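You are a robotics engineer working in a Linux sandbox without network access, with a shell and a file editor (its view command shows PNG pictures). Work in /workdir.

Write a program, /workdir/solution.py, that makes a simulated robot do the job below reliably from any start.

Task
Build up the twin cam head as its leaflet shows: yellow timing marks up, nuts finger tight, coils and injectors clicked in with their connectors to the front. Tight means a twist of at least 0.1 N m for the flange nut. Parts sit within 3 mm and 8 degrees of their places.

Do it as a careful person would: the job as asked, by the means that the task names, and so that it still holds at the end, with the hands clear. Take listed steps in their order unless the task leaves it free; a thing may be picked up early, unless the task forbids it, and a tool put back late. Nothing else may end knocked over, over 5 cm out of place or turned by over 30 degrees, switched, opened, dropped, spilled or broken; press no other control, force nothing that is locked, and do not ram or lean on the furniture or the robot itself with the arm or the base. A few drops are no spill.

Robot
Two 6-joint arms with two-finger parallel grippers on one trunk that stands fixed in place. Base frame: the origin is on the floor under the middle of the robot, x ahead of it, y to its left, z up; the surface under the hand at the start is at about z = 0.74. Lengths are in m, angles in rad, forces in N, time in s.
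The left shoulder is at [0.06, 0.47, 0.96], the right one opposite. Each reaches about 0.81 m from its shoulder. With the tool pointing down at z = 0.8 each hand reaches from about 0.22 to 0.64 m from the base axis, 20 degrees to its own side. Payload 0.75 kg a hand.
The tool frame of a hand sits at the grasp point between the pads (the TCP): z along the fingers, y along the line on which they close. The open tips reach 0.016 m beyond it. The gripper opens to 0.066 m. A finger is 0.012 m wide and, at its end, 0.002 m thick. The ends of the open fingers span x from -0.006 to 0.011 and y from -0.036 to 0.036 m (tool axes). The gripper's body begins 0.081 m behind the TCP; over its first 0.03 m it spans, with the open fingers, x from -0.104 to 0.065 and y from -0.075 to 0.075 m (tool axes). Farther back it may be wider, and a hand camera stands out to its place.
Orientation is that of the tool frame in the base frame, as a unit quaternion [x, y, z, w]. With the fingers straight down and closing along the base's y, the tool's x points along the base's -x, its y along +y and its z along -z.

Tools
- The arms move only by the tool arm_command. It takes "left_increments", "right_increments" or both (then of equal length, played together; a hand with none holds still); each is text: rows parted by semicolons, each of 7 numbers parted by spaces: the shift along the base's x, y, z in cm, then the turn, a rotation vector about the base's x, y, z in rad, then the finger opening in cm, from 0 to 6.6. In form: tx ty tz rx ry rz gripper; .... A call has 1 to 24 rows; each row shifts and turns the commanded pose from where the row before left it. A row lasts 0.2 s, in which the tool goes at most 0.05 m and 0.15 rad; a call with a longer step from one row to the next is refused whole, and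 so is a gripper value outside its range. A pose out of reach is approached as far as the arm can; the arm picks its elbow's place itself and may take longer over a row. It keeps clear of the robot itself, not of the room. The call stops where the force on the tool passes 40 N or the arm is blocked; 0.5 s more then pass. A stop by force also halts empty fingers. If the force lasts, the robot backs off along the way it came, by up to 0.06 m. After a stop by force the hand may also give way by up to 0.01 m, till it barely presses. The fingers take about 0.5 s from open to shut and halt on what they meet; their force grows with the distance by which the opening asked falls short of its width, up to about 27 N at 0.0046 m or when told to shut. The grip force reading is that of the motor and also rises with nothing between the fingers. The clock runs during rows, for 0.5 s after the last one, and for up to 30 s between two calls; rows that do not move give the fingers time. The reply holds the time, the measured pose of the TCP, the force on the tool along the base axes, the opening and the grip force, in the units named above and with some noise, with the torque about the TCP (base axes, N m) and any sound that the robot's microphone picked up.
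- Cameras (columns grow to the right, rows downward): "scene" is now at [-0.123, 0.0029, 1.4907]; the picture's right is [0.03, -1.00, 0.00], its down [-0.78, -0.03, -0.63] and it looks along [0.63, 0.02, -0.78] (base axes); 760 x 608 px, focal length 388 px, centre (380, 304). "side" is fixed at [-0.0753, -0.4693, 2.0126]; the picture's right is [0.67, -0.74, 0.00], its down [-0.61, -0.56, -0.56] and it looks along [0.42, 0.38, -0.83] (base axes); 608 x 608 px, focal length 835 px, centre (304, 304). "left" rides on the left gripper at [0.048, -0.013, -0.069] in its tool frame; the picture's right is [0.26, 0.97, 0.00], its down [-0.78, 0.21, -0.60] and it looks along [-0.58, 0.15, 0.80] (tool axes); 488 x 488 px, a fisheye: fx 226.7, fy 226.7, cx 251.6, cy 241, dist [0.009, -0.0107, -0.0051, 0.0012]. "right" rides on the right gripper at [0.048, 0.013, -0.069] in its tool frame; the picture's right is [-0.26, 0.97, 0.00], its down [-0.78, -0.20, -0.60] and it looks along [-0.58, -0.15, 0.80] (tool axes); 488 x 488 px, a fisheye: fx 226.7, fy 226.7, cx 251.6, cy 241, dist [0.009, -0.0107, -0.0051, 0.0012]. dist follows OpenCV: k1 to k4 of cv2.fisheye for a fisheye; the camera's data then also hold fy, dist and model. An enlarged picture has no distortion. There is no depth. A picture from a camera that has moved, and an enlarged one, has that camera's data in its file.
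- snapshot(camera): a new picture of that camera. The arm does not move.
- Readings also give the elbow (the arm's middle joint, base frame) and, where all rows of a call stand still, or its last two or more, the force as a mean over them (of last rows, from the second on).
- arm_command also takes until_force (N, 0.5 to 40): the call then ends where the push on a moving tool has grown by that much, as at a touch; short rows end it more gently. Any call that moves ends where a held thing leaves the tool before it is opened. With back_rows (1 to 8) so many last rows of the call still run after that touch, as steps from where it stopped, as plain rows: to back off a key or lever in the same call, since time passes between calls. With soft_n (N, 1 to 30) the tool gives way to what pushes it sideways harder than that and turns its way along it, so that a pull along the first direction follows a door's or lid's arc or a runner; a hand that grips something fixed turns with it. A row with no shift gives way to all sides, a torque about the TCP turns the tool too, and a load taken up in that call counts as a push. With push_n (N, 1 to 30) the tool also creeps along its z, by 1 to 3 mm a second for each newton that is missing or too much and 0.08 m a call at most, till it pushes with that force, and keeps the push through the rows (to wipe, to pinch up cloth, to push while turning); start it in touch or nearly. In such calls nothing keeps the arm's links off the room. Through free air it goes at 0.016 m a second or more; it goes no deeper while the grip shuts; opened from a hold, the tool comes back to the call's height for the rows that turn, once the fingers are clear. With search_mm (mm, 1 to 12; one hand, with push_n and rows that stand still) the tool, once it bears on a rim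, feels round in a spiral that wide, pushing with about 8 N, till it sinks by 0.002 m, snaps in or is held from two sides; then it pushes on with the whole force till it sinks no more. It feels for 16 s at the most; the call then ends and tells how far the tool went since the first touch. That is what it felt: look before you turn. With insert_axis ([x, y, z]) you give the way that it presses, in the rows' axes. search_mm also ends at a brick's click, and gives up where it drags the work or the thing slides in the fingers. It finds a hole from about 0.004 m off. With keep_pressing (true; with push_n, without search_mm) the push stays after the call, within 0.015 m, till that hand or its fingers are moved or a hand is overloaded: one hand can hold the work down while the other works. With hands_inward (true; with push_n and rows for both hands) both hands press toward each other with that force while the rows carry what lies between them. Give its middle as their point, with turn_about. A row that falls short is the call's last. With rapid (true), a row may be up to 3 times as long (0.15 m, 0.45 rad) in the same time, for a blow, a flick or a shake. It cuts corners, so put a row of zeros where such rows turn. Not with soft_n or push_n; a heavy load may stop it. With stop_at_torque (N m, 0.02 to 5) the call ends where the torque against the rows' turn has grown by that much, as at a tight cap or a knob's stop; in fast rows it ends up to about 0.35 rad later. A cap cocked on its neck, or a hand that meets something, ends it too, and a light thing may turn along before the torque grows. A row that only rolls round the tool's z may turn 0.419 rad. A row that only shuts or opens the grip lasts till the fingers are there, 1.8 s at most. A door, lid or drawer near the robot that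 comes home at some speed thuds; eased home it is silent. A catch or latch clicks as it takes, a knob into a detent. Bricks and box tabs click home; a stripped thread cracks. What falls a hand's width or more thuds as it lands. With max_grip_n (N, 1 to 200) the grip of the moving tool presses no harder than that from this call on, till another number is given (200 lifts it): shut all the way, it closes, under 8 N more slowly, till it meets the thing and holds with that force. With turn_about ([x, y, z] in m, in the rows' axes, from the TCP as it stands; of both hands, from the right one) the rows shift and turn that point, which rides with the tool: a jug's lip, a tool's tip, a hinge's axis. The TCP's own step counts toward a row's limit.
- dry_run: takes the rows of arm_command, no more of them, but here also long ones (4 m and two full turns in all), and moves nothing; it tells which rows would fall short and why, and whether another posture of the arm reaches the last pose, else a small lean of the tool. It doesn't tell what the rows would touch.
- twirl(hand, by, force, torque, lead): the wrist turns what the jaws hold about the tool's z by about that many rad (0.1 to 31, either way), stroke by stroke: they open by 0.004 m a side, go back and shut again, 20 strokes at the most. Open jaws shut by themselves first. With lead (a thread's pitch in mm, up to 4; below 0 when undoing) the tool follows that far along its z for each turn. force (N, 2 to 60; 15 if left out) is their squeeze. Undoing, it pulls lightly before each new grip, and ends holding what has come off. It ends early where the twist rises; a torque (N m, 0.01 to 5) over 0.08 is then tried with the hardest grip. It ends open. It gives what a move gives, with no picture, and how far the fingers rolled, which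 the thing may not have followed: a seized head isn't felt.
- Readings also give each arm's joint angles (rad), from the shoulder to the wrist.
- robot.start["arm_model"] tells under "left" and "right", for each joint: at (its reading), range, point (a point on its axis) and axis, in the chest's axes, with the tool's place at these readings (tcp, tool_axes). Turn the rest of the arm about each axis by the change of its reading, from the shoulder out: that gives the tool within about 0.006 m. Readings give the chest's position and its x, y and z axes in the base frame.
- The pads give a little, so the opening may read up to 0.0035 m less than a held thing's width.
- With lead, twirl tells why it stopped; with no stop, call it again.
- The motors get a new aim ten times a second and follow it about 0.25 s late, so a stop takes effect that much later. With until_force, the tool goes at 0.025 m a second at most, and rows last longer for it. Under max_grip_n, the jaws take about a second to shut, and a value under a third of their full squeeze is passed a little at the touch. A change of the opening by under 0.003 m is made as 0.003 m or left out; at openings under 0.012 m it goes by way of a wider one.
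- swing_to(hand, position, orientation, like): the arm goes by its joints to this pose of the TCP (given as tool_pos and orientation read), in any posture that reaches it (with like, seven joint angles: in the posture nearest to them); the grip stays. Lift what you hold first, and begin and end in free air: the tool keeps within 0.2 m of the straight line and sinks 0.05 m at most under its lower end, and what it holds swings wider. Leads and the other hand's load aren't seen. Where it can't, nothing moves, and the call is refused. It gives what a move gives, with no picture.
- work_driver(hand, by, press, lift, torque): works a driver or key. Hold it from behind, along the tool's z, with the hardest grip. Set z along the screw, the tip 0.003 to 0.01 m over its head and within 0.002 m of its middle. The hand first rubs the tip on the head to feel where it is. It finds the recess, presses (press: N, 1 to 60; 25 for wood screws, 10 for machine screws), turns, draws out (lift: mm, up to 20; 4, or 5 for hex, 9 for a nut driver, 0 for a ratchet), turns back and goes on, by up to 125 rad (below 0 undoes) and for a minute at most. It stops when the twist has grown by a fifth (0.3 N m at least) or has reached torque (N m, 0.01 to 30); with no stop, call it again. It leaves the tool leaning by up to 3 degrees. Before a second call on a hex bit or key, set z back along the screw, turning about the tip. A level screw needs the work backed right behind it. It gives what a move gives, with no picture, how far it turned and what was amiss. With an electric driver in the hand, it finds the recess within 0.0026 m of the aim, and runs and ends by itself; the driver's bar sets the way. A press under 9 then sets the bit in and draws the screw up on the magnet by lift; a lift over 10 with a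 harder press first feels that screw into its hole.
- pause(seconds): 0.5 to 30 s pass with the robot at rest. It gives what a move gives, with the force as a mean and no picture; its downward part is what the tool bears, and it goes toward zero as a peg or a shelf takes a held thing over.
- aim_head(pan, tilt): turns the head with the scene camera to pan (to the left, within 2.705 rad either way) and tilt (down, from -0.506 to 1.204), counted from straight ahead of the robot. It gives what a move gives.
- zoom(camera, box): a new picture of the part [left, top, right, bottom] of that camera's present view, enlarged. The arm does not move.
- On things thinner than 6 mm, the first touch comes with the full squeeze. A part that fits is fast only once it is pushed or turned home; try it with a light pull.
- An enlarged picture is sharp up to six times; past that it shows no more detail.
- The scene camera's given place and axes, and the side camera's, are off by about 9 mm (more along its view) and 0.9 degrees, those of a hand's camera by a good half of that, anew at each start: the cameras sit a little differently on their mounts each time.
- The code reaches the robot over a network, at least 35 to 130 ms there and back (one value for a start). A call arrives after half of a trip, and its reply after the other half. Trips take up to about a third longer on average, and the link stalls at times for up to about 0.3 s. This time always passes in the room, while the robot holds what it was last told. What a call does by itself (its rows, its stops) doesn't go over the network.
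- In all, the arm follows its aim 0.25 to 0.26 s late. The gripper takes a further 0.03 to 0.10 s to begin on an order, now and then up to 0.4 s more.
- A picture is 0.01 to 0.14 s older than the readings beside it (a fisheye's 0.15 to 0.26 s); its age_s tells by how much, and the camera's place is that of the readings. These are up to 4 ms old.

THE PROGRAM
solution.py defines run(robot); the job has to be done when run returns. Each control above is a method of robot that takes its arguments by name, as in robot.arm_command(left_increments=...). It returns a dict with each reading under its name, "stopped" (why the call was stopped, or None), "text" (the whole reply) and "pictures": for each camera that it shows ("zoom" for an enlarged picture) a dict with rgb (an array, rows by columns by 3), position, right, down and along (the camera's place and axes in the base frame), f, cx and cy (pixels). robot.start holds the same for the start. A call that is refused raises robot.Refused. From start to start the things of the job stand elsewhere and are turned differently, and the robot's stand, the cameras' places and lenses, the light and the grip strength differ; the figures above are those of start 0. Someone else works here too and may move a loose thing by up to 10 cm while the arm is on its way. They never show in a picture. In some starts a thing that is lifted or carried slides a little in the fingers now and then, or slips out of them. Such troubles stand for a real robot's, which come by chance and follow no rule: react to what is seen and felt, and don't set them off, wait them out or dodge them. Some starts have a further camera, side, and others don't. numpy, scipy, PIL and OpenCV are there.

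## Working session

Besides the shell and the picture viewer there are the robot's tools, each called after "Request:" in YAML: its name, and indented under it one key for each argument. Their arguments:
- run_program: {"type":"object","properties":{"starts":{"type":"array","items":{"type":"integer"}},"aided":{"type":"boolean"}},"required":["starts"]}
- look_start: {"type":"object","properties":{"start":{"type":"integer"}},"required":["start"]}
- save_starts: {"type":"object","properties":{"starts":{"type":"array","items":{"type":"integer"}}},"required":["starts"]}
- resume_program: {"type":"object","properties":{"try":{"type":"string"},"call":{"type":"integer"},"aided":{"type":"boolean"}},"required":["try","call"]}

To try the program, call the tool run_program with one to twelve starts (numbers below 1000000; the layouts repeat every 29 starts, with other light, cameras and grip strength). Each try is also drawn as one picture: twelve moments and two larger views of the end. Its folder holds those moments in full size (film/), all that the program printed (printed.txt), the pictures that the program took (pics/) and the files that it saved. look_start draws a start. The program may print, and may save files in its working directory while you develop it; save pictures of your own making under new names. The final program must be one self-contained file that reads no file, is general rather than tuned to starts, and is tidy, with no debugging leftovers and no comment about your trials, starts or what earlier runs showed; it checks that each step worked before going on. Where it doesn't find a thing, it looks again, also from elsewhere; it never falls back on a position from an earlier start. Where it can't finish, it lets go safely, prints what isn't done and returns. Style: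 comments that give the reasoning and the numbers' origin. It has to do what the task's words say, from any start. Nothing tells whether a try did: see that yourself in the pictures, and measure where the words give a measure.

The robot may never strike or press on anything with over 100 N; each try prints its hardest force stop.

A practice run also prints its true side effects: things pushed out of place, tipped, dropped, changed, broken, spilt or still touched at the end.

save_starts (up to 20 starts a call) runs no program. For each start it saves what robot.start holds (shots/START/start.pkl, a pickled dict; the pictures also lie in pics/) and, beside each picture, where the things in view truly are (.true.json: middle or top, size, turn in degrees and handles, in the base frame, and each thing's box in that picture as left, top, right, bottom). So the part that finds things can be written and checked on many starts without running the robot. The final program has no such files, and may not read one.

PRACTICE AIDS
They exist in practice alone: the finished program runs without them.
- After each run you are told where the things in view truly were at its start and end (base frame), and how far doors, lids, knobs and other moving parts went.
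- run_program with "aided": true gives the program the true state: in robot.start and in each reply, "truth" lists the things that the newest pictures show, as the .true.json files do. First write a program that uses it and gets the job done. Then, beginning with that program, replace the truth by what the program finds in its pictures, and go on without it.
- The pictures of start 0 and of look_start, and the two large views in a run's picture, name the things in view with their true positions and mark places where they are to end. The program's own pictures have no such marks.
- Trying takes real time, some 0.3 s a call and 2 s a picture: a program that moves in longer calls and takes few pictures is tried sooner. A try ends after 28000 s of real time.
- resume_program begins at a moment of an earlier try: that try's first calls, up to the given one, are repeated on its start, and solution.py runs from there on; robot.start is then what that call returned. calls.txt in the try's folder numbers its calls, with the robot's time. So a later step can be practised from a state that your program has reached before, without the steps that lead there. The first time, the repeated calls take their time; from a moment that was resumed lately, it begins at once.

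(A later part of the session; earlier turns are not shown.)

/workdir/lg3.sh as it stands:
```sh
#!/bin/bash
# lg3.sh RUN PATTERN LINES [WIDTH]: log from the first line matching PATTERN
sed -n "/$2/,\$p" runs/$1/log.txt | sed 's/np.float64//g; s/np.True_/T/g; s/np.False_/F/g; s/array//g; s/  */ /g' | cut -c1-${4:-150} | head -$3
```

```bash
cd /workdir && ./lg3.sh 053_start30 "LOST camshaft" 200 200 | grep -v "guess [0-9]\|go miss\|poised\|down \[" | head -14; echo ...; ./lg3.sh 053_start30 "===== fit_bridge" 200 170 | grep -v "guess [0-9]" | head -48; echo; grep -h -B3 "on its way" runs/053_start42/log.txt | cut -c1-220 | head -12
```

```text
 LOST camshaft [ 563.55 -165.16 806.16 -0.15 28.66 0.77] stopped in row 6 (right hand): the held thing left the tool; the commanded pose is now the measured one None t 498.1
TROUBLE the camshaft slipped out of the fingers ('v026', ([ 619., -183., 781.]), [(([ 602., -182., 785.]), 45, -90.0), (([ 683., -180., 773.]), 0, -90.0)])
===== fit_camshaft [-45. 0. 110.] attempt 1 t 498.1 call 302
 guess camshaft 0.78 0.78 True [ 603.11 -167.48 787.48] lean 42
 [v027] FOUND camshaft 0.78 True [ 603.11 -167.48 787.48] z [0.67 0.01 0.74] ('v028', ([ 610., -186., 787.]), [(([ 602., -182., 785.]), 45, -90.0), (([ 683., -180., 773.]), 0, -90.0)])
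 guess camshaft 0.80 0.80 True [ 601.73 -166.92 789. ] lean 44
 [v029] FOUND camshaft 0.80 True [ 601.73 -166.92 789. ] z [0.7 0.01 0.72] ('v030', ([ 609., -185., 789.]), [(([ 602., -182., 785.]), 45, -90.0), (([ 683., -180., 773.]), 0, -90.0)])
 grasp camshaft left merit -1.07 tool [ 0.64 0. -0.77] [ 4.5 2. -5.36]
 grasp camshaft right merit -1.11 tool [ 0.72 0. -0.69] [ 5.04 2. -4.86]
 righting camshaft right 28 tool [ 0.27 -0. -0.96] lean 44
 [v031] look camshaft marks 0.8 part 0.79 0.79 [-2.45 0.38 0.27 0.06 -0.86 0.27] hand [-0.01 -0. 0.01 -0. 0.01 0. ]
 at [-0.57 0.82 0.93 -0.89 1.16 -0.09]
 grip 20.5 [-0.57 0.82 0.93 -0.89 1.16 -0.09] 28.2
 lifted [ 0.41 0.85 22.38 -1.11 2.9 -0.12] [ 3.1 2.3 -8.3] t 535.8 call 320
...
===== fit_bridge [ -0. -95. 110.] attempt 0 t 873.0 call 490
 [v058] spot bridge 0.90 [ 0.01 -0.06 -0.02 0.02 0.04 -0.02]
 grasp bridge left merit -1.11 tool [ 0.17 0. -0.98] [1.58 0. 8.28]
 grasp bridge right merit 0.84 tool [ 0. 0. -1.] [0. 0. 6.]
 [v059] look bridge marks 0.74 part 0.97 0.97 [ 0.76 0.48 -0.04 -0.04 0.01 -0.27] hand [-0.03 0.08 0.11 -0.01 0.03 -0.01]
 at [ 0.32 -0.31 1.24 0. -0.13 0.32]
 grip 17.7 [ 0.69 -0.39 1.25 -0.08 -0.31 0.16] 28.4
 lifted [ 2.37 0.82 27.22 0.02 -0.52 0.19] [-0.8 -0.4 -5. ] t 891.8 call 502
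 put down bridge 21 [340. 0. 740.] lean 0 tool [-0. -0.01 -1. ]
 [v060] look bridge marks 0.65 part 0.90 0.90 [ 0.52 0.1 0.31 -0.14 0.33 0.02] hand [-0.34 -0.03 -0.2 0.16 -0.01 0.01]
 lower [ 0.05 0.66 5.21 -0.24 -0.02 -0.13] 3.1
 lower [ 0.04 0.74 5.13 -0.23 -0.02 -0.12] 3.3
TROUBLE something is in the way of the bridge ('v061', ([350., -13., 754.]), [(([355., -9., 750.]), 2, -122.0), (([ 557., -137., 749.]), 0, 0.0)])
===== fit_bridge [ -0. -95. 110.] attempt 1 t 903.0 call 509
 put down bridge 22 [340. 0. 740.] lean 0 tool [ 0.01 -0.01 -1. ]
 [v062] look bridge marks 0.63 part 0.90 0.90 [-0.26 -0.08 -0.01 -0.29 0.89 0.01] hand [-0.4 -0.1 -0.14 0.14 0. 0.03]
 lower [ 0.13 0.32 6.45 -0.41 0.04 -0.05] 4.8
 lower [ 0.94 1.57 6.36 -0.03 -0.25 0.06] 7.6
TROUBLE something is in the way of the bridge ('v063', ([351., -12., 755.]), [(([358., -7., 749.]), 2, -122.0), (([ 557., -137., 749.]), 0, 0.0)])
===== fit_bridge [ -0. -95. 110.] attempt 2 t 913.4 call 517
 put down bridge 22 [340. 0. 740.] lean 0 tool [ 0.02 -0.01 -1. ]
 [v064] look bridge marks 0.63 part 0.89 0.89 [-0.34 -0.06 -0.19 -0.12 1.32 0.07] hand [-0.17 -0.21 -0.4 0.12 -0.03 0.02]
 lower [ 1.03 1.17 5.73 0.07 -0.08 -0.17] 2.5
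 lower [ 1.81 1.83 5.18 0.23 -0.2 -0.18] 2.9
TROUBLE something is in the way of the bridge ('v065', ([352., -12., 754.]), [(([360., -4., 750.]), 2, -123.0), (([ 557., -137., 749.]), 0, 0.0)])
===== fit_bridge [ -0. -95. 110.] attempt 3 t 923.8 call 525
 put down bridge 21 [340. 0. 740.] lean 0 tool [ 0.04 -0.02 -1. ]
 [v066] look bridge marks 0.66 part 0.90 0.90 [-0.12 -0.05 -0.18 -0.13 0.45 0.09] hand [-0.25 -0.1 -0.27 0.14 -0.03 0.02]
 lower [ 1.3 1.48 7.22 0.68 -0.35 0.04] 0.7
 lower [ 1.54 1.92 4.79 0.81 -0.41 0.04] 4.1
 lower [ 1.8 1.89 4.31 0.81 -0.41 0.03] 4.7
 [v067] spot bridge 0.81 [ 0.01 0.05 -0.04 0.02 0.03 -0.01]
 [v068] spot nut 0.65 [-0.29 -0.02 -0. -0. -0. -1.86]
 [v069] spot nut 0.81 [ 0.21 0.35 -0. -0. -0. 5.39]
 [v070] spot nut 0.75 [ 0.14 0.07 -0. 0.01 -0.01 5.92]
 [v071] spot nut 0.72 [ 1.61 -0.58 0.02 0.01 0.01 -6.13]
 [v072] spot bridge 0.97 [ 8.11 8.09 0.01 -0.01 0. -1.87]
 grasp bridge left merit 0.95 tool [ 0.17 0. -0.98] [1.58 0. 8.28]
 grasp bridge left merit 0.60 tool [ 0.72 0. -0.69] [-17.22 0. 10.88]
 [v073] look bridge marks None part 0.82 0.82 [ 0.49 0.44 -0.65 0.07 -0.05 0.14] hand [0. 0. 0. 0. 0. 0.]
 at [-0.91 -0.19 0.56 -0.08 0.26 -0.03]
 grip 17.7 [-0.5 -0.68 0.29 0.08 0. -0.38] 28.3
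 LOST bridge [351.25 9.69 766.55 0.16 -0.04 -31.31] stopped in row 7 (left hand): the held thing left the tool; the commanded pose is now the measured one None t 965.4
TROUBLE the bridge slipped out of the fingers ('v074', ([361., -4., 748.]), [(([359., -5., 749.]), 0, -116.0), (([ 557., -137., 749.]), 0, 0.0)])
===== fit_bridge [ -0. -95. 110.] attempt 4 t 965.4 call 555
 guess bridge 0.84 0.84 True [362.89 11.15 728.31] lean 16
 [v075] FOUND bridge 0.84 True [362.89 11.15 728.31] z [-0.16 -0.22 0.96] ('v076', ([373., -3., 728.]), [(([359., -5., 749.]), 0, -116.0), (([ 557., -137., 749.]), 0, 0.0
 grasp bridge left merit -4.42 tool [ 0.47 0. -0.88] [3.53 0. 9.88]

   lower 32 [-15.52 -35.11  44.51  -1.49  -1.88  -4.35] [  4.5 -20.6  -5.8]
   lower 25 [-10.78 -30.73  35.79  -1.41  -1.63  -3.04] [ -2.  -15.    3.5]
   STOPPED stopped in row 13 (left hand): the arm was blocked; the commanded pose is now the measured one [ 0.4 -0.2 -2.4]
TROUBLE the left arm was stopped on its way ('v030', array([540.,  96., 892.]), [(array([540.,  96., 884.]), 1, -89.0), (array([ 683., -180.,  773.]), 0, -90.0)])
--
  [v031]  look camshaft marks 0.75 part 0.67 0.67 [ 0.42 -4.66 -0.18 -2.57  1.4  -0.82] hand [-0.01  0.02  0.02 -0.   -0.    0.01]
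   lower 32 [-13.53 -33.45  36.45  -2.12  -0.68  -3.54] [ -3.9 -14.2   6. ]
   STOPPED stopped in row 12 (left hand): the arm was blocked; the commanded pose is now the measured one [-0.4  0.7  1. ]
TROUBLE the left arm was stopped on its way ('v032', array([537.,  93., 893.]), [(array([538.,  95., 886.]), 5, -92.0), (array([ 683., -180.,  773.]), 0, -90.0)])
--
  [v033]  look camshaft marks 0.71 part 0.68 0.68 [-0.52 -2.28  0.26 -1.4   2.72 -2.32] hand [ 0.02 -0.   -0.06 -0.01 -0.02  0.03]
   lower 32 [-14.62 -34.22  37.12  -2.55  -0.46  -3.09] [ -9.9 -14.6   7.6]
```

```bash
cd /workdir && wc -l src/*.py && cat mk.sh && cat src/j_job.py
```

```text
    90 src/a_geom.py
   355 src/b_vision.py
   186 src/c_shapes.py
    58 src/d_kin.py
   409 src/e_arm.py
    56 src/f_look.py
    88 src/g_plan.py
   169 src/g_survey.py
   169 src/h_parts.py
   391 src/i_cell.py
   328 src/j_job.py
    18 src/z_run.py
  2317 total
#!/bin/bash
# mk.sh exp/eN.py : sources up to y_, the experiment and the logging wrapper
cd /workdir; cat src/[a-y]_*.py "$@" logwrap.py > solution.py; python3 -m py_compile solution.py


# ---------------------------------------------------------------- the job

class Job(Cell):
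    """The leaflet's steps.  The head is within the left arm's reach only, so the right one fetches."""

    @property
    def area(self):
        """The kit lies round the head.  Farther off stands other work, with nuts of its own."""
        return self.head.T[:3, 3], 660

    def survey(self):
        """Find the kit with the scene camera; if something is missing, look again from another angle."""
        self.park(self.left, self.right)
        for pan, tilt in ((0, 0.85), (0.15, 0.75), (-0.15, 0.95)):
            self.scene = Scene(self.robot, pan, tilt)
            try:
                return self.find_kit(self.scene.tiles())
            except Trouble as trouble:
                log(trouble)
                missing = trouble
        raise missing

    def find_kit(self, tiles):
        views, self.things = [view for view, _ in tiles], []
        self.head, tray, stand, cradle = fixtures = [
            Body(name, np.eye(4), shape()) for name, shape in
            (("head", head_shape), ("tray", tray_shape), ("stand", stand_shape), ("cradle", cradle_shape))]
        self.tappets = [Tappet(shift(x, y, 2.8), tray) for x in (28, -28) for y in (-78, -26, 26, 78)]
        self.injectors = [Injector(shift(0, y, 66.4), stand) for y in (82, 36)]
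        self.coils = [Coil(shift(0, y, 109.2), stand) for y in (-18, -78)]
        self.camshafts = [Camshaft(shift(x, 0, 33.4), cradle) for x in (-32, 32)]
        stock = self.tappets + self.injectors + self.coils + self.camshafts
        for k, fixture in enumerate(fixtures):
            bodies = [fixture] + [part for part in stock if part.parent is fixture]
            plans = [Plan(view, middle, 360, 2) for view, middle in tiles]
            if not any(locate(plans, bodies, rests, self.things, 3, up=3 if k else 8) > 0.62
                       for rests in np.array_split(standing(3), 15)):
                raise Trouble(f"the {fixture.name} is nowhere to be seen")
            self.things += bodies
            q = self.scene.level(views, fixtures[:k + 1], self.things)
            log('level', fixture.name, '%.2f' % q, six(to_six(fixture.T)))
        for part in stock:
            part.attach(None)
        Fit(views, stock, {part: part.lying for part in stock}, self.things, (3, 2, 1.5, 1))
        for part in self.injectors + self.coils:
            part.socket = part.T[:3, 3]
        self.marks = list(self.things)
        self.bridges, self.nuts = [Bridge(), Bridge()], [Nut() for _ in STUDS]
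        for parts, step, yaws in ((self.bridges, 3, standing(3, 180)), (self.nuts, 1.2, standing(15, 60))):
            plans = [Plan(view, middle, 330, step) for view, middle in tiles]
            for part in parts:
                if locate(plans, [part], yaws, self.things, area=self.area) < part.plain - 0.05:
                    raise Trouble(f"a {part.name} is nowhere to be seen")
                log('found', part.name, six(to_six(shift(595, 125, 740) @ inv(self.head.T) @ part.T)))
                self.things.append(part)
        self.scene.first = self.scene.tiles(440)        # things may roll as near as the robot's trunk
        for part in stock + self.bridges + self.nuts:
            part.origin = part.centre
        for shaft in self.camshafts:
            red, _, blue = views[1].colours(views[1].project(shaft.T[:3, 3] + 8 * Z))
            shaft.side = 1 if red > blue else -1       # blue goes to the inlet's side, red to the exhaust's
            log('band', red, blue)
        for parts in (self.camshafts, self.bridges, self.nuts):     # the near ones lie in the way of the far ones
            parts.sort(key=lambda part: part.centre[0])

    def calibrate(self):
        """Teach each arm where its hand truly is, from its camera's views of the kit."""
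        head = self.head.T[:3, 3]
        sights = {self.left: ((-145, 205, 190, -20, 15), (-65, 95, 190, -30, 35), (5, 25, 190, -45, 45)),
                  self.right: ((-175, -375, 190, 20, 20), (-75, -225, 190, 45, 35), (-55, -375, 160, 15, 25))}
        for arm, poses in sights.items():
            if find_camera_mount(arm).quality() < 0.7:
                raise Trouble(f"the {arm.side} camera does not show the fingers")
            arm.opening, good = 36, 0
            for *offset, azimuth, tilt in poses * 2:
                arm.go(pose(head + offset, aim(azimuth * DEG, tilt * DEG)))
                before = arm.hand.T
                fit = sight(arm, self.marks, arm.snapshot())
                log('sight', fit and round(fit.quality(), 2), six(difference(arm.hand.T, before)))
                if fit:
                    arm.seen(fit.covariance[arm.hand])
                    good += 1
                if good == 3:
                    break
            else:
                raise Trouble(f"the {arm.side} camera does not show the kit")
            self.park(arm)

    # -- the steps

    def fit_tappet(self, tappet, seat):
        """It is let go when 10 mm deep, and slides down the rest of its 13 mm."""
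        arm = self.left
        if not tappet.placed:
            self.take(tappet, [shift(z=2) @ seat], tappet.fit)
            seat = shift(z=-2) @ self.best_turn(arm, tappet, shift(z=2) @ seat, inv(tappet.T))[0]
            self.put_in(arm, shift(z=13) @ seat, np.zeros(3), 9.5, tappet.gripped)
            tappet.placed = True
            self.let_go(arm, 35)
            arm.go(within_reach(arm, shift(z=20) @ arm.hand.T), pace=10)
        self.check_seated(arm, tappet, seat, (0.3, 0.3, 3, 0.02, 0.02, 0.001))

    def fit_camshaft(self, shaft, seat):
        arm = self.left
        if not shaft.placed:
            self.take(shaft, [seat], shaft.fit)
            self.lay_in(shaft, seat)
            shaft.placed = True
            self.let_go(arm, 33)
        self.check_seated(arm, shaft, seat, (1, 1, 2, 0.01, 0.05, 0.01))
        self.park(arm)
        if not shaft.agrees(self.scene.view(apply(seat, 122 * Y), 80)):     # its tail fits either way up
            shaft.T, shaft.placed = seat @ turn(np.pi * Y), False
            raise Trouble("the camshaft's timing mark is not up")

    def lay_in(self, shaft, seat):
        """Its flat tail meets its slot 14.5 mm above the saddles, with 2 mm of play, and 7 mm above them
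        its thrust collars have as much between the bearing walls.  It is lined up before each."""
        arm, ends = self.left, np.array([(0, -115, 0), (0, 95, 0)])

        def lower(heights, highest, within):
            for height in heights:
                arm.go(shift(z=height) @ seat @ inv(shaft.T), pace=4, free=height > 16)
                log('   lower', height, six(difference(shaft.world, seat)), arm.force)
                misses = apply(shaft.world, ends) - apply(seat, ends)
                if misses[:, 2].max() < highest and np.abs(misses[:, :2]).max() < within:
                    break
            return misses[:, 2].max() < highest

        travel(arm, shift(z=42) @ seat @ inv(shaft.T), self.others())
        for _ in range(5):
            self.look(arm, shaft, shaft.gripped)
            lower((32, 25, 22, 19, 20, 19), 23, 1.2)
            if lower((10, 9, 8), 12.5, 1.0) and lower((1, -1), 3, 2):
                return
            arm.go(shift(z=30) @ seat @ inv(shaft.T), pace=4, free=False)
        raise Trouble("the camshaft does not go in")

    def fit_bridge(self, bridge, seat):
        arm, rise = self.left, STUD_TIP - SADDLE
        if not bridge.placed:
            self.take(bridge, [seat], bridge.fit)
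            seat = self.best_turn(arm, bridge, seat, inv(bridge.T))[0]
            self.put_in(arm, shift(z=rise) @ seat, np.array([(-70, 0, 0), (70, 0, 0)]), rise - 2, bridge.gripped)
            bridge.placed = True
            self.let_go(arm, 28)
        self.check_seated(arm, bridge, seat, (1, 1, 2, 0.01, 0.02, 0.01))

    def plan_strokes(self, nut, seat):
        """The fingers' tilt, and the longest swing round the stud that the arm then manages with ease.
        Closing fingers turn a nut on by the 15 degrees that bring its flats in line, so a swing of 45
        degrees takes it from flat to flat."""
        arm, plans = self.left, []
        near = [b for b in self.others(nut) if np.linalg.norm(b.T[:3, 3] - seat[:3, 3]) < 200]
        for swing, tilt in itertools.product((45, 105), range(20, 57, 2)):
            hands = [shift(z=z) @ seat @ turn(a * swing * DEG * Z) @ nut_grasp(tilt) for a, z in ((-0.5, 0), (0, 8), (0.5, 8))]
            least = min(ease(arm, T) for T in hands)
            if least > 0:
                room = min(clearance(apply(T, hand_points(arm, 28)), near, 3) for T in hands)
                plans.append((min(least, 0.7) + swing / 400 * (least > 0.45) - (room < 1.5) - tilt / 2000, tilt, swing * DEG))
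        if not plans:
            raise Trouble("a stud is out of reach")
        log(' strokes', max(plans)[:2], max(plans)[2] / DEG)
        return max(plans)[1:]

    def fit_nut(self, nut, started):
        arm, foot = self.left, started[:3, 3] - NUT_TRAVEL * Z
        seat = pose(foot, rot(arm.kinematics.bearing(foot) * Z))
        tilt, swing = self.plan_strokes(nut, seat)
        if nut.placed:
            nut.placed = self.inspect(arm, nut, nut.T, (0.3, 0.3, 2.5, 0.003, 0.003, 0.25))
            if not nut.placed:
                raise Trouble("the nut is not on its stud")
            nut.T = pose(foot + np.clip(nut.T[2, 3] - foot[2], 0, NUT_TRAVEL) * Z, nut.T[:3, :3])
            start = shift(z=nut.T[2, 3] - foot[2]) @ seat @ turn(swing / 2 * Z) @ nut_grasp(tilt)
            arm.opening = 28
            travel(arm, within_reach(arm, backed(start, 20)), self.others())
            arm.go(backed(start, 8), pace=6)
            arm.sink(np.zeros(3), start[:3, 3], 1.3, back=unit(backed(start, 1)[:3, 3] - start[:3, 3]), tries=5)
        else:
            self.take(nut, [], [nut_grasp(min(tilt, 54))])
            self.start_nut(nut, seat)
        try:
            self.run_down(nut, seat, nut_grasp(tilt), swing)
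        finally:
            self.let_go(arm, 28)

    def start_nut(self, nut, seat):
        """Its chamfer takes the stud's tip 2 mm deep, before the threads meet."""
        arm, started = self.left, shift(z=NUT_TRAVEL) @ seat
        self.put_in(arm, shift(z=2) @ started, np.zeros(3), 1.0, nut.gripped, within=0.6)
        arm.slide(nut.T[:3, 3], (0, 0, -2), free=False)
        self.look(arm, nut, nut.gripped)
        miss = difference(nut.world, started)
        log('  ON?', six(miss))
        if miss[2] > 1.3 or np.linalg.norm(miss[:2]) > 2.5:
            arm.go(shift(z=14) @ arm.hand.T, pace=5, free=False)
            raise Trouble("the nut is not on its stud")
        nut.attach(None)
        arm.held, nut.placed, nut.T = None, True, started

    def run_down(self, nut, seat, grasp, swing):
        """Turn the nut, stroke by stroke, till it is down and stays put while the fingers are dragged
        round its corners.  That takes about 0.2 N m, and forces them apart by up to 2 mm."""
        arm, foot, middle = self.left, seat[:3, 3], yaw_of(seat)
        height, unseen, seen, stuck, last, bias = nut.T[2, 3] - foot[2], 0.0, None, 0, False, np.zeros(3)
        for count in range(90):
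            # The last strokes end at two angles in turn: a nut that follows them can't look unmoved.
            last = last or height < 0.5
            angle = wrap(azimuth_of(arm.hand.T) - middle) + swing / 2 - 14 * DEG * (last and count % 2)
            while angle > 5 * DEG and ease(arm, about(foot, -angle) @ arm.hand.T) < -0.2:
                angle -= 3 * DEG
            arm.orbit(arm.hand.T, foot, -angle, PITCH * angle / (2 * np.pi), free=False, opening=0, push=np.r_[-Z, 0, 0, 0])
            if not NUT_FLATS - 3.5 < arm.width < NUT_FLATS + 3:     # it measures 15 mm across its corners
                raise Trouble("the fingers missed the nut")
            forced, drop, yaw = arm.width > NUT_FLATS, PITCH * (angle + 15 * DEG) / (2 * np.pi), azimuth_of(arm.hand.T)
            height, unseen = max(height - drop, 0), unseen + drop
            nut.T = pose(foot + height * Z, rot(yaw * Z))
            log('  stroke %.0f w %.1f h %.1f' % (angle / DEG, arm.width, height), 't', arm.reply['t'], end=' ')
            if height < 1.0:
                swing = 45 * DEG
            goal = shift(z=height) @ seat @ turn(swing / 2 * Z) @ grasp
            back = wrap(middle - azimuth_of(arm.hand.T)) + swing / 2
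            arm.orbit(about(foot, -back) @ shift(*bias) @ goal, foot, back, opening=28)
            bias = np.clip(bias - 0.4 * (arm.hand.T - goal)[:3, 3], -2, 2)
            log('back', (arm.hand.T - goal)[:3, 3])
            if unseen > PITCH or forced or last:
                unseen = 0.0
                if self.look(arm, nut, (0.3, 0.3, 0.7, 0.003, 0.003, 0.25)) < 0.35:
                    raise Trouble("the nut is not on its stud")
                height = max(height + np.clip(nut.T[2, 3] - foot[2] - 0.3 - height, -0.7, 0.7), 0)     # it looks 0.3 mm too high
                last = (last or forced) and height < 1.2
                unmoved = last and seen is not None and abs(wrap(yaw_of(nut.T) - seen, 60 * DEG)) < 5 * DEG
                stuck, seen = (stuck + 1) * unmoved, yaw_of(nut.T)
                log('   height %.2f seen %.2f yaw %.0f' % (height, nut.T[2, 3] - foot[2], seen / DEG), stuck, nut_truth(self, arm, foot))
                goal = shift(z=height) @ seat @ turn(swing / 2 * Z) @ grasp
                if stuck == 2:
                    log('  TIGHT')
                    return
            for _ in range(3):
                if np.linalg.norm((goal - arm.hand.T)[:3, 3]) > 1.8:
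                    arm.slide(np.zeros(3), (goal - arm.hand.T)[:3, 3], upright=1)
        raise Trouble("the nut does not get tight")

    def click_in(self, part, seat):
        """Push an injector or a coil down its bore till it is heard to snap in: first while holding it, and
        since it slides through the pads at about 20 N, then on its top."""
        arm, mouth, doubts = self.left, shift(z=part.depth) @ seat, (0.5, 0.5, 3, 0.01, 0.01, 0.05)
        if not part.placed:
            self.take(part, [mouth, seat], part.fit)
            # Its dark tip shows well against the bench, but not against the bore.
            travel(arm, shift(-105, 155, 67 + part.length) @ self.head.T @ inv(part.T), self.others())
            self.look(arm, part, part.gripped)
            self.put_in(arm, mouth, -part.length * Z, min(part.depth - 4, 19), (0.3, 0.1, 0.3, 0.002, 0.002, 0.005), within=0.5)
            part.placed, arm.heard = True, ""
            for short in (14, 3, -1):
                if part.world[2, 3] > seat[2, 3] + short + 1:
                    arm.go(shift(z=short) @ seat @ inv(part.T), pace=6, free=False)
                    log('   deeper', six(difference(part.world, seat)), arm.force)
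            arm.snap_in(apply(part.T, -40 * Z), (8, 13, 17, 20))
            self.let_go(arm, part.opening - 2)
        self.check_seated(arm, part, seat, doubts, proud=6)
        if "snap" not in arm.heard:
            self.push_down(arm, part, (5, 10, 15, 19, 22, 25, 27, 29, 29))
            self.check_seated(arm, part, seat, doubts)
        if "snap" not in arm.heard:
            raise Trouble(f"the {part.name} did not click")
        arm.heard = ""

    # -- the whole

    def steps(self):
        """What is to be done with which part, and where on the head, in the leaflet's order."""
        steps = [(self.fit_tappet, part, (*bore, DECK - 13)) for part, bore in zip(self.tappets, BORES)]
        steps += [(self.fit_camshaft, part, (45 * part.side, 0, SADDLE)) for part in self.camshafts]
        steps += [(self.fit_bridge, part, (0, y, SADDLE)) for part, y in zip(self.bridges, (-95, 95))]
        steps += [(self.fit_nut, part, (*stud, SADDLE + BRIDGE_HEIGHT + NUT_TRAVEL)) for part, stud in zip(self.nuts, STUDS)]
        for parts, places, rim in ((self.injectors, PORTS, BOSS_TOP), (self.coils, WELLS, WELL_TOP)):
            steps += [(self.click_in, part, (*place, rim + part.length - part.depth)) for part, place in zip(parts, places)]
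        return [(step, part, self.head.T @ shift(*place)) for step, part, place in steps]

    def do(self, step, part, seat):
        """Try a step again and again, each time from what is then to be seen."""
        for attempt in range(10):
            log('=====', step.__name__, apply(inv(self.head.T), seat[:3, 3]).round(), 'attempt', attempt, 't', max(self.left.reply['t'], self.right.reply['t']), 'call', self.robot.n)
            try:
                self.free_hands(keep=None if attempt % 3 == 0 else part)
                if attempt == 3:        # perhaps something else has been moved, and is in the way
                    for other in self.camshafts + self.bridges + self.nuts:
                        if not (other is part or other.placed or other in self.marks):
                            self.find(other)
                if not part.placed and part is not self.left.held and (attempt or part not in self.marks):
                    self.find(part)
                return step(part, seat)
            except (Trouble, self.robot.Refused) as trouble:
                log('TROUBLE', trouble, truth_of(self, part))
                print(f"Setback: {trouble}.")
                if part.fallen and np.linalg.norm((part.centre - apply(seat, part.middle))[:2]) < 12:
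                    part.T, part.placed, part.fallen = seat, True, False        # it may have dropped into its seat
        raise Trouble(f"the {part.name} could not be fitted")

    def free_hands(self, keep=None):
        """Let go of what is in its seat and put down the rest; the left hand may keep one part."""
        for arm in (self.left, self.right):
            if arm.held and arm.held.placed:
                self.let_go(arm, arm.held.opening - 2)
            elif arm.held and not (arm.held is keep and arm is self.left):
                arm.go(within_reach(arm, shift(z=20) @ arm.hand.T), pace=6, free=False)
                self.put_down(arm)

    def leave(self):
        """End with the hands empty and clear.  What can't be put down properly is lowered onto whatever is below."""
        for action in (self.free_hands, self.lower_and_release, lambda: self.park(self.left, self.right)):
            try:
                action()
            except (Trouble, self.robot.Refused) as trouble:
                print(f"Setback: {trouble}.")

    def lower_and_release(self):
        for arm in (self.left, self.right):
            if arm.held:
                for _ in range(40):
                    before = arm.hand.T[2, 3]
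                    if not arm.slide(np.zeros(3), (0, 0, -6), upright=1, free=False) or before - arm.hand.T[2, 3] < 1:
                        break
                self.let_go(arm, arm.held.opening)
```

```bash
cd /workdir && cat src/i_cell.py
```

```text
# ---------------------------------------------------------------- handling

def backed(hand, by):
    """The hand drawn back from a grasp: upwards as far as the fingers' faces let it."""
    return shift(*by * unit(Z - hand[2, 1] * hand[:3, 1])) @ hand


class Cell:
    """The two arms, the scene camera and all that is known to stand on the bench."""

    def __init__(self, robot):
        self.robot = robot
        self.left, self.right = Arm(robot, "left"), Arm(robot, "right")
        self.scene = None
        self.things = []        # everything that a hand must keep clear of
        self.marks = []         # those of them whose places are sure enough to steer by

    def others(self, *parts):
        return [b for b in self.things if b not in parts and b.parent is None]

    def mark(self, part, sure):
        self.marks = [b for b in self.marks if b is not part] + [part] * sure

    def park(self, *arms):
        """To the side, where the arm hides nothing of the kit and is out of the other's way."""
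        for arm in arms:
            side = 1 if arm is self.left else -1
            goal = pose((280, side * 440, 930), aim(-side * 10 * DEG))
            if np.linalg.norm(difference(goal, arm.hand.T)[:3]) > 40:
                travel(arm, goal, self.others())

    # -- choosing poses

    def merit(self, arm, hand, opening, obstacles, rise=30):
        """1 for a pose that is easy to reach and has 4 mm of room, less for a worse one."""
        askew = abs(wrap(arm.kinematics.bearing(hand[:3, 3]) - azimuth_of(hand)))
        if askew > 140 * DEG:
            return -9.0
        least = min(ease(arm, hand), ease(arm, shift(z=rise) @ hand))
        if least > 0:
            room = clearance(apply(hand, hand_points(arm, opening)), obstacles, 4) / 4
            least = least * room if room > 0 else room
        return least - 0.1 * askew

    def merit_at(self, arm, part, T, grasp, narrower=0):
        near = [b for b in self.others(part) if np.linalg.norm(b.T[:3, 3] - T[:3, 3]) < 330]
        return self.merit(arm, T @ grasp, part.opening - 3 - narrower, near + [Body("", T, part.shape)])

    def best_turn(self, arm, part, T, grasp):
        """The best of the ways to have the part at T in this grasp, and its merit."""
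        merits = [self.merit_at(arm, part, T @ S, grasp) for S in part.turns]
        return T @ part.turns[np.argmax(merits)], max(merits)

    def best_grasp(self, arm, part, places, grasps):
        """The grasp that serves best at all these places of the part; earlier ones are preferred."""
        best, choice = -np.inf, None
        for k, grasp in enumerate(grasps):
            worst = np.inf
            for T in places:
                if worst > best:
                    worst = min(worst, self.best_turn(arm, part, T, grasp)[1] - 0.15 * k / len(grasps))
            if worst > best:
                best, choice = worst, grasp
        if grasps: log(' grasp', part.name, arm.side, 'merit %.2f' % best, 'tool', choice[:3, 2], choice[:3, 3])
        return choice, best

    def free_spot(self, arm, part):
        """A spot on the bench with room for the part: from the right hand about equally near both shoulders,
        from the left hand near its own, where it tilts the farthest either way."""
        middle = np.array((340, 0) if arm is self.right else (390, 340))
        spots = sorted(itertools.product(range(-60, 81, 20), range(-80, 81, 20)), key=np.linalg.norm)
        points, others = skin(Body("", part.on_bench(turn(part.stage_yaw * Z)), part.shape)), self.others(part)
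        return max(middle + spots, key=lambda spot: clearance(points + (*spot, 0), others, 45, bench=False))

    def resting(self, arm, part, grasp, spot):
        """How to put down a part in this grasp: as nearly upright as the hand can, or else on its side with its top
        away from the arm, whence it is the easiest to right.  Returns the degrees still amiss, and the pose."""
        keel, options = part.keel(grasp), []
        for lean, sign, off in itertools.product(part.leans, (1, -1), range(-180, 180, 20)):
            if part.falls and lean > 45:
                yaw, amiss = arm.kinematics.bearing(np.r_[spot, 0]) + np.pi * (sign < 0), abs(off)
            else:
                yaw, amiss = part.stage_yaw + yaw_of(keel), abs(wrap(off, 360 / len(part.turns)))
            T = part.on_bench(turn((yaw + off * DEG) * Z) @ turn(part.pitch * X) @ turn(sign * lean * DEG * Y) @ inv(keel), spot)
            if lean == 0 and part.socket is not None:
                T = pose(part.socket + 6 * Z, T[:3, :3])
            if (lean or sign > 0) and (T @ grasp)[2, 2] < -0.5:
                options.append((lean + 0.3 * amiss, T))
        best = (np.inf, None)
        for amiss, T in sorted(options, key=lambda option: option[0]):
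            if amiss < best[0] and (merit := self.merit_at(arm, part, T, grasp, part.narrower)) > 0.05:
                best = min(best, (amiss + 30 * (1 - merit), T), key=lambda option: option[0])
        return best

    def righting_move(self, part):
        """The arm and the grasp that get a part the farthest towards where the left hand can take it."""
        best = (np.inf, None, None)
        grasps = [grasp for grasp in part.righting_grasps() if (part.T @ grasp)[2, 2] < -0.55]
        for arm in (self.left, self.right):
            spot = self.free_spot(arm, part)
            for grasp in grasps:
                merit = self.merit_at(arm, part, part.T, grasp)
                amiss = 30 * (1 - merit) + 200 * (merit < 0.05) + 0.2 * np.linalg.norm(grasp[:3, 3] - part.middle)
                if merit > -0.3 and amiss < best[0]:
                    amiss += self.resting(arm, part, grasp, spot)[0]
                    best = min(best, (amiss, arm, grasp), key=lambda option: option[0])
        if best[1] is None:
            raise Trouble(f"no hand can get at the {part.name}")
        log(' righting', part.name, best[1].side, '%.0f' % best[0], 'tool', (part.T @ best[2])[:3, 2], 'lean %.0f' % (lean_of(part.T) / DEG))
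        return best[1:]

    # -- looking

    def look(self, arm, part, doubts):
        """Find the hand and the part anew in the hand's pictures.  Returns how well the part shows."""
        marks = [b for b in self.marks if b is not part]
        wide = arm.snapshot()
        sighted = sight(arm, marks, wide)
        span = 2 * wide.f * (part.reach + 22) / np.linalg.norm(part.centre - arm.camera.world[:3, 3])
        views = [wide] + ([arm.zoom(wide, wide.project(part.centre), span)] if span < 300 else [])
        obstacles, believed, hand = arm.fingers + self.others(), part.T, arm.hand.T
        if not sighted and part is not arm.held:        # then the part takes up the hand's error too
            doubts = np.hypot(doubts, (2, 2, 0, 0, 0, 0))
        tie, doubts = likeliest(views[-1], part, np.array(doubts), obstacles)
        free = {part: doubts} | ({arm.hand: arm.calibration.doubt(arm.q) * 4} if sighted else {})
        fit = Fit(views, marks * bool(sighted) + [part], free, obstacles, (2, 1.5, 1, 1), {part: tie})
        show(fit, part.name)
        quality = fit.quality([part], views[-1])
        log('  look', part.name, 'marks', sighted and round(fit.quality(marks), 2), 'part %.2f %.2f' % (quality, fit.quality([part])), six(to_six(inv(believed) @ part.T)), 'hand', six(difference(arm.hand.T, hand)))
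        if quality < 0.35:
            part.T = believed
        if sighted:
            arm.seen(fit.covariance[arm.hand])
        return quality

    def spot(self, part):
        """Check with the scene camera that the part is about where it was, and make its place exact."""
        view, believed, others = self.scene.view(part.centre, part.reach + 60), part.T, self.others(part)
        doubts = level_doubts(part.T, 3, max(part.lying[5], 0.02) * (part.lying[5] > 0.001), 0.3)
        doubts += as_covariance((0, 0, 0, *part.lying[3:5], 0))
        cast_about(view, [part], part, doubts, others, blurs=(6, 3, 2), tries=1500)
        fit = Fit([view], [part], {part: doubts}, others, (4, 2.5, 1.5, 1, 1), {part: believed})
        show(fit, 'spot_' + part.name)
        log('  spot', part.name, '%.2f' % fit.quality(), six(difference(part.T, believed)))
        if fit.quality() < part.plain:
            part.T = believed
        return fit.quality() >= part.plain

    def leads(self, part, others):
        """Rounds of views with guesses at the part's pose: where it was last seen, wherever the bench has changed,
        and from a hand, which sees behind what hides it from the scene camera."""
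        believed, last, step = part.T, part.centre, min(1.5, part.reach / 9)
        yaws = (min(15, 200 / part.reach), part.swerve)         # its ends are to be off by under 2 mm
        rests = standing(*yaws, part.on_bench(turn(azimuth_of(believed) * Z) @ turn(part.pitch * X))) * (part.socket is None)
        rests += [T for fall in part.falls for T in standing(yaws[0], 360, part.on_bench(fall))]

        def closely(T):
            return self.scene.view(apply(T, part.middle), part.reach + 60), T

        yield [closely(believed)]
        yield map(closely, proposals(self.scene.changes(step), [part], rests, others, 6, self.area))
        arm = self.left if last[1] > 0 else self.right
        over = within_reach(arm, pose((*last[:2], BENCH), aim(arm.kinematics.bearing(last), 30 * DEG)) @ shift(z=-220))
        if not arm.held and ease(arm, over) > 0:
            travel(arm, over, others)
            wide = arm.snapshot()
            sight(arm, self.marks, wide)
            view = arm.zoom(wide, wide.project(last), 250)
            yield [(view, T) for T in proposals([Plan(view, last, 130 + part.reach, step)], [part], rests, others, 5, self.area)]

    def find(self, part):
        """Make sure of a part's place, and search for it if it has fallen or is not where it was."""
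        self.park(self.left, self.right)
        if not part.fallen and self.spot(part):
            return
        self.mark(part, False)
        others, best = self.others(part), Trial(part.plain - 0.05, 0, part.T, False)
        for leads, enough in zip(self.leads(part, others), (0.8, part.plain + 0.05, 1)):
            for view, guess in leads:
                trial = recognise(view, part, guess, others)
                q0 = trial.quality  # DEV
                if np.linalg.norm(part.centre - part.origin) > 15:      # any clutter shows some 30 % of the edges
                    trial = trial._replace(quality=trial.quality - max(self.scene.seeming(part, others) - 0.3, 0))
                best = max(best, trial, key=lambda trial: trial.quality)
                log('   guess', part.name, '%.2f %.2f' % (q0, trial.quality), trial.askew, part.centre, 'lean %.0f' % (lean_of(part.T) / DEG))
                if best is trial: show(Fit([view], [part], {}, others, (1,)), 'find_' + part.name)
                if best.quality > 0.8:
                    break
            part.T, part.askew = best.T, best.askew
            log('  FOUND' if best.evidence else '  not found', part.name, '%.2f' % best.quality, part.askew, part.centre, 'z', part.T[:3, 2], truth_of(self, part))
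            if best.quality > enough:
                break
        if not best.evidence:
            raise Trouble(f"the {part.name} is nowhere to be seen")
        part.fallen = False

    # -- picking and placing

    def pick(self, arm, part, grasp):
        """Take the part in this grasp and lift it clear, unless a close look shows that it lies otherwise."""
        self.mark(part, False)
        arm.opening, planned = part.opening, part.T @ grasp
        travel(arm, backed(planned, 28), self.others())
        if self.look(arm, part, (4, 4, 4, 0.08, 0.08, 0.08) if part.askew or lean_of(part.T) > 0.8 else part.lying) < 0.4:
            raise Trouble(f"the {part.name} is not where it was")
        goal = part.T @ grasp
        if np.linalg.norm(difference(goal, planned) / np.repeat((8, 8 * DEG), 3)) > 1:
            return
        arm.go(backed(goal, 14), pace=8)
        arm.sink(np.zeros(3), goal[:3, 3], 1.3, back=unit(backed(goal, 1)[:3, 3] - goal[:3, 3]), tries=7)
        log('  at', six(difference(arm.hand.T, goal)))
        if np.linalg.norm(difference(arm.hand.T, goal)[:3]) > 3.5:
            self.let_go(arm, part.opening)
            raise Trouble(f"the fingers do not get to the {part.name}")
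        arm.grip(0)
        log('  grip %.1f' % arm.width, six(difference(arm.hand.T, goal)), arm.reply[arm.side + '_grip_force'])
        if not min(part.widths) - 3.5 < arm.width < max(part.widths) + 1.5:     # the pads give up to 3.5 mm
            self.let_go(arm, part.opening)
            raise Trouble(f"the fingers missed the {part.name}")
        part.home = part.T
        part.attach(arm.hand)
        part.T[1, 3] -= apply(part.T, grasp[:3, 3])[1]      # the fingers centre what they hold
        arm.held = part
        if part.weight:
            arm.bear(part.weight)
        arm.go(shift(z=25) @ arm.hand.T, pace=8, free=False)
        log('  lifted', six(difference(arm.hand.T, goal)), arm.force, 't', arm.reply['t'], 'call', self.robot.n)

    def let_go(self, arm, opening):
        """Open the fingers and draw them back."""
        part, arm.held = arm.held, None
        if part:
            if part.weight:
                arm.bear(0)
            part.attach(None)
        arm.grip(opening)
        arm.go(within_reach(arm, backed(arm.hand.T, 28)), pace=10)

    def set_down(self, arm, T):
        """Lower the held part to that pose on the bench, till it bears."""
        part = arm.held
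        travel(arm, shift(z=14) @ T @ inv(part.T), self.others())
        self.look(arm, part, part.gripped)
        arm.go(shift(z=10) @ T @ inv(part.T), pace=8)
        for _ in range(8):
            before = part.world[2, 3]
            height = before - T[2, 3]
            arm.slide(part.T[:3, 3], (0, 0, -np.clip(height - 3, 3, 6)), upright=1, free=False)
            log('   lower', six(difference(part.world, T)), arm.force[2])
            if before - part.world[2, 3] < 0.8:
                break
        if part.world[2, 3] - T[2, 3] > 5:
            raise Trouble(f"something is in the way of the {part.name}")

    def put_down(self, arm):
        """Put what the hand holds on the bench, or in its place in the stand, as nearly upright as it can."""
        part = arm.held
        if part.weight > 3:     # the shoulder can lift that much only nearer to itself
            arm.go(shift(x=min(0, 480 - part.centre[0]), z=10) @ arm.hand.T, pace=10)
        amiss, T = self.resting(arm, part, inv(part.T), self.free_spot(arm, part))
        if T is None:
            raise Trouble(f"there is no way to put the {part.name} down")
        log(' put down', part.name, '%.0f' % amiss, T[:3, 3], 'lean %.0f' % (lean_of(T) / DEG), 'tool', (T @ inv(part.T))[:3, 2])
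        if part.socket is not None and lean_of(T) < 0.1:        # the stand's holes are 16 mm deep
            self.put_in(arm, shift(z=10) @ T, -part.length * Z, 7, part.gripped)
            T = shift(z=-6) @ T
        else:
            self.set_down(arm, T)
            T = pose((*part.world[:2, 3], T[2, 3]), T[:3, :3])
        self.let_go(arm, part.opening - part.narrower * (lean_of(T) > 0.3))
        part.T, part.askew, part.fallen = T, False, lean_of(T) > 8 * DEG or part.socket is not None

    def take(self, part, places, grasps):
        """Get the part into the left hand, in a grasp that will also do at those places.  Where it can't, the
        right hand fetches the part, or a hand puts it down in a better way."""
        for moves in range(8):
            if part is self.left.held:
                return
            if self.best_grasp(self.left, part, [part.T], grasps)[1] > (0.1 if moves or not part.fetch else 0.6):
                grasp, _ = self.best_grasp(self.left, part, [*places, part.T], grasps)
                part.T = self.best_turn(self.left, part, part.T, grasp)[0]
                self.park(self.right)
                self.pick(self.left, part, grasp)
                continue
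            spot = part.on_bench(turn(part.stage_yaw * Z) @ turn(part.pitch * X), self.free_spot(self.right, part))
            arm, (grasp, merit) = self.right, self.best_grasp(self.right, part, [part.T, spot], part.fetch)
            if merit > 0:
                part.T = self.best_turn(arm, part, part.T, grasp)[0]
            else:
                arm, grasp = self.righting_move(part)
            self.park(self.right if arm is self.left else self.left)
            self.pick(arm, part, grasp)
            if arm.held:
                self.put_down(arm)
                self.find(part)
        raise Trouble(f"no hand can get at the {part.name}")

    def enter(self, arm, points, rims, depth, within):
        """Lower these points of the held part through these rims, that deep.  A part that stops
        short is lifted out again: pushing on would only skid it or wedge it."""
        part = arm.held
        local = apply(part.T, points)
        # A touch at the rim skids outwards, which leads in only from the near side.
        rims = rims - 0.25 * unit((arm.hand.T[:3, 3] - arm.kinematics.shoulder) * (1, 1, 0))
        arm.sink(local, rims, within, above=1.8)
        misses = np.reshape(rims - apply(arm.hand.T, local), (-1, 3))
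        log('   poised', -misses.ravel())
        stuck = 0
        for _ in range(9):
            before = misses[:, 2].mean()
            if before > depth:
                return True
            if stuck > 2 or (stuck and before < 0.5):
                break
            if stuck:       # caught in the mouth, on an edge
                arm.press(local.reshape(-1, 3).mean(0), 2 + stuck, 1.5 * stuck)
            else:
                misses[:, :2] *= 0.6
                misses[:, 2] = -min(max(4, 3.5 - before), max(depth + 2 - before, 3))
                arm.slide(local, misses, free=False)
            misses = np.reshape(rims - apply(arm.hand.T, local), (-1, 3))
            log('   press' if stuck else '   down', -misses.ravel(), arm.force[2])
            stuck = stuck + 1 if misses[:, 2].mean() < before + 0.7 else 0
        return misses[:, 2].mean() > depth

    def put_in(self, arm, mouth, points, depth, doubts, within=0.7):
        """Bring the held part to the pose where these points of it meet their rims, and on by that depth."""
        part = arm.held
        travel(arm, shift(z=14) @ mouth @ inv(part.T), self.others())
        for _ in range(5):
            self.look(arm, part, doubts)
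            for height in (10, 8, 6):       # the shifts that follow leave the turn as it is
                arm.go(shift(z=height) @ mouth @ inv(part.T), pace=8)
                log('  go miss', six(difference(part.world, shift(z=height) @ mouth)))
                if np.linalg.norm(difference(part.world, mouth)[3:]) < 0.6 * DEG:
                    break
            done = self.enter(arm, points, apply(mouth, points), depth, within)
            log('  ENTER', done, six(difference(part.world, mouth)), 'call', self.robot.n)
            if done:
                return
            arm.go(shift(z=14) @ mouth @ inv(part.T), pace=5, free=False)
        raise Trouble(f"the {part.name} does not go in")

    def push_down(self, arm, part, forces):
        """Press on the part's top with the shut fingertips."""
        bearing = arm.kinematics.bearing(part.top) / DEG
        goal = max((hold(part.top, tilt, bearing + turned) for turned in (0, -20, 20) for tilt in (32, 40, 24)),
                   key=lambda T: min(self.merit(arm, shift(z=4) @ T, 0, self.others()), 0.8))
        arm.opening = 0
        travel(arm, shift(z=10) @ goal, self.others())
        arm.sink(np.zeros(3), goal[:3, 3], 1.0, above=2)
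        for _ in range(3):
            before = arm.hand.T[2, 3]
            arm.slide(np.zeros(3), (0, 0, -2.5), free=False)
            if before - arm.hand.T[2, 3] < 1:
                break
        arm.snap_in(4 * X, forces)
        arm.go(within_reach(arm, backed(arm.hand.T, 30)), pace=8, free=False)
        arm.grip(36)

    def inspect(self, arm, part, T, doubts):
        """Whether the part shows near that pose: from where the hand is, or else from other sides."""
        for turned in (None, 0, 30, -30):
            part.T = T
            if turned is not None:
                azimuth = arm.kinematics.bearing(part.centre) + turned * DEG
                sights = [pose(part.top, aim(azimuth, tilt * DEG)) @ shift(z=-back) for back in (30, 50) for tilt in (35, 45, 25, 55)]
                arm.opening = 36
                travel(arm, max(sights, key=lambda T: min(self.merit(arm, T, 44, self.others(), 0), 0.6)), self.others())
            if np.linalg.norm(arm.hand.T[:3, 3] - part.top) < 80 and self.look(arm, part, doubts) > 0.4:
                return True
        return False

    def check_seated(self, arm, part, seat, doubts, proud=2.2):
        """Look that the part lies in its seat; from then on it serves as a mark.  One that has caught
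        on the way down is given a push, and failing that it has to be picked up again."""
        for pushed in (False, True):
            if not self.inspect(arm, part, seat, doubts):
                break
            miss = difference(part.T, seat)
            log('  SEATED?', part.name, six(miss))
            if np.linalg.norm(miss[:2]) < 2 and miss[2] < proud and np.linalg.norm(miss[3:]) < 6 * DEG:
                part.T = seat
                return self.mark(part, True)
            if pushed or np.linalg.norm(miss[:2]) > 2.5:
                break
            self.push_down(arm, part, (4, 7))
        part.placed = False
        raise Trouble(f"the {part.name} is not in its seat")
```

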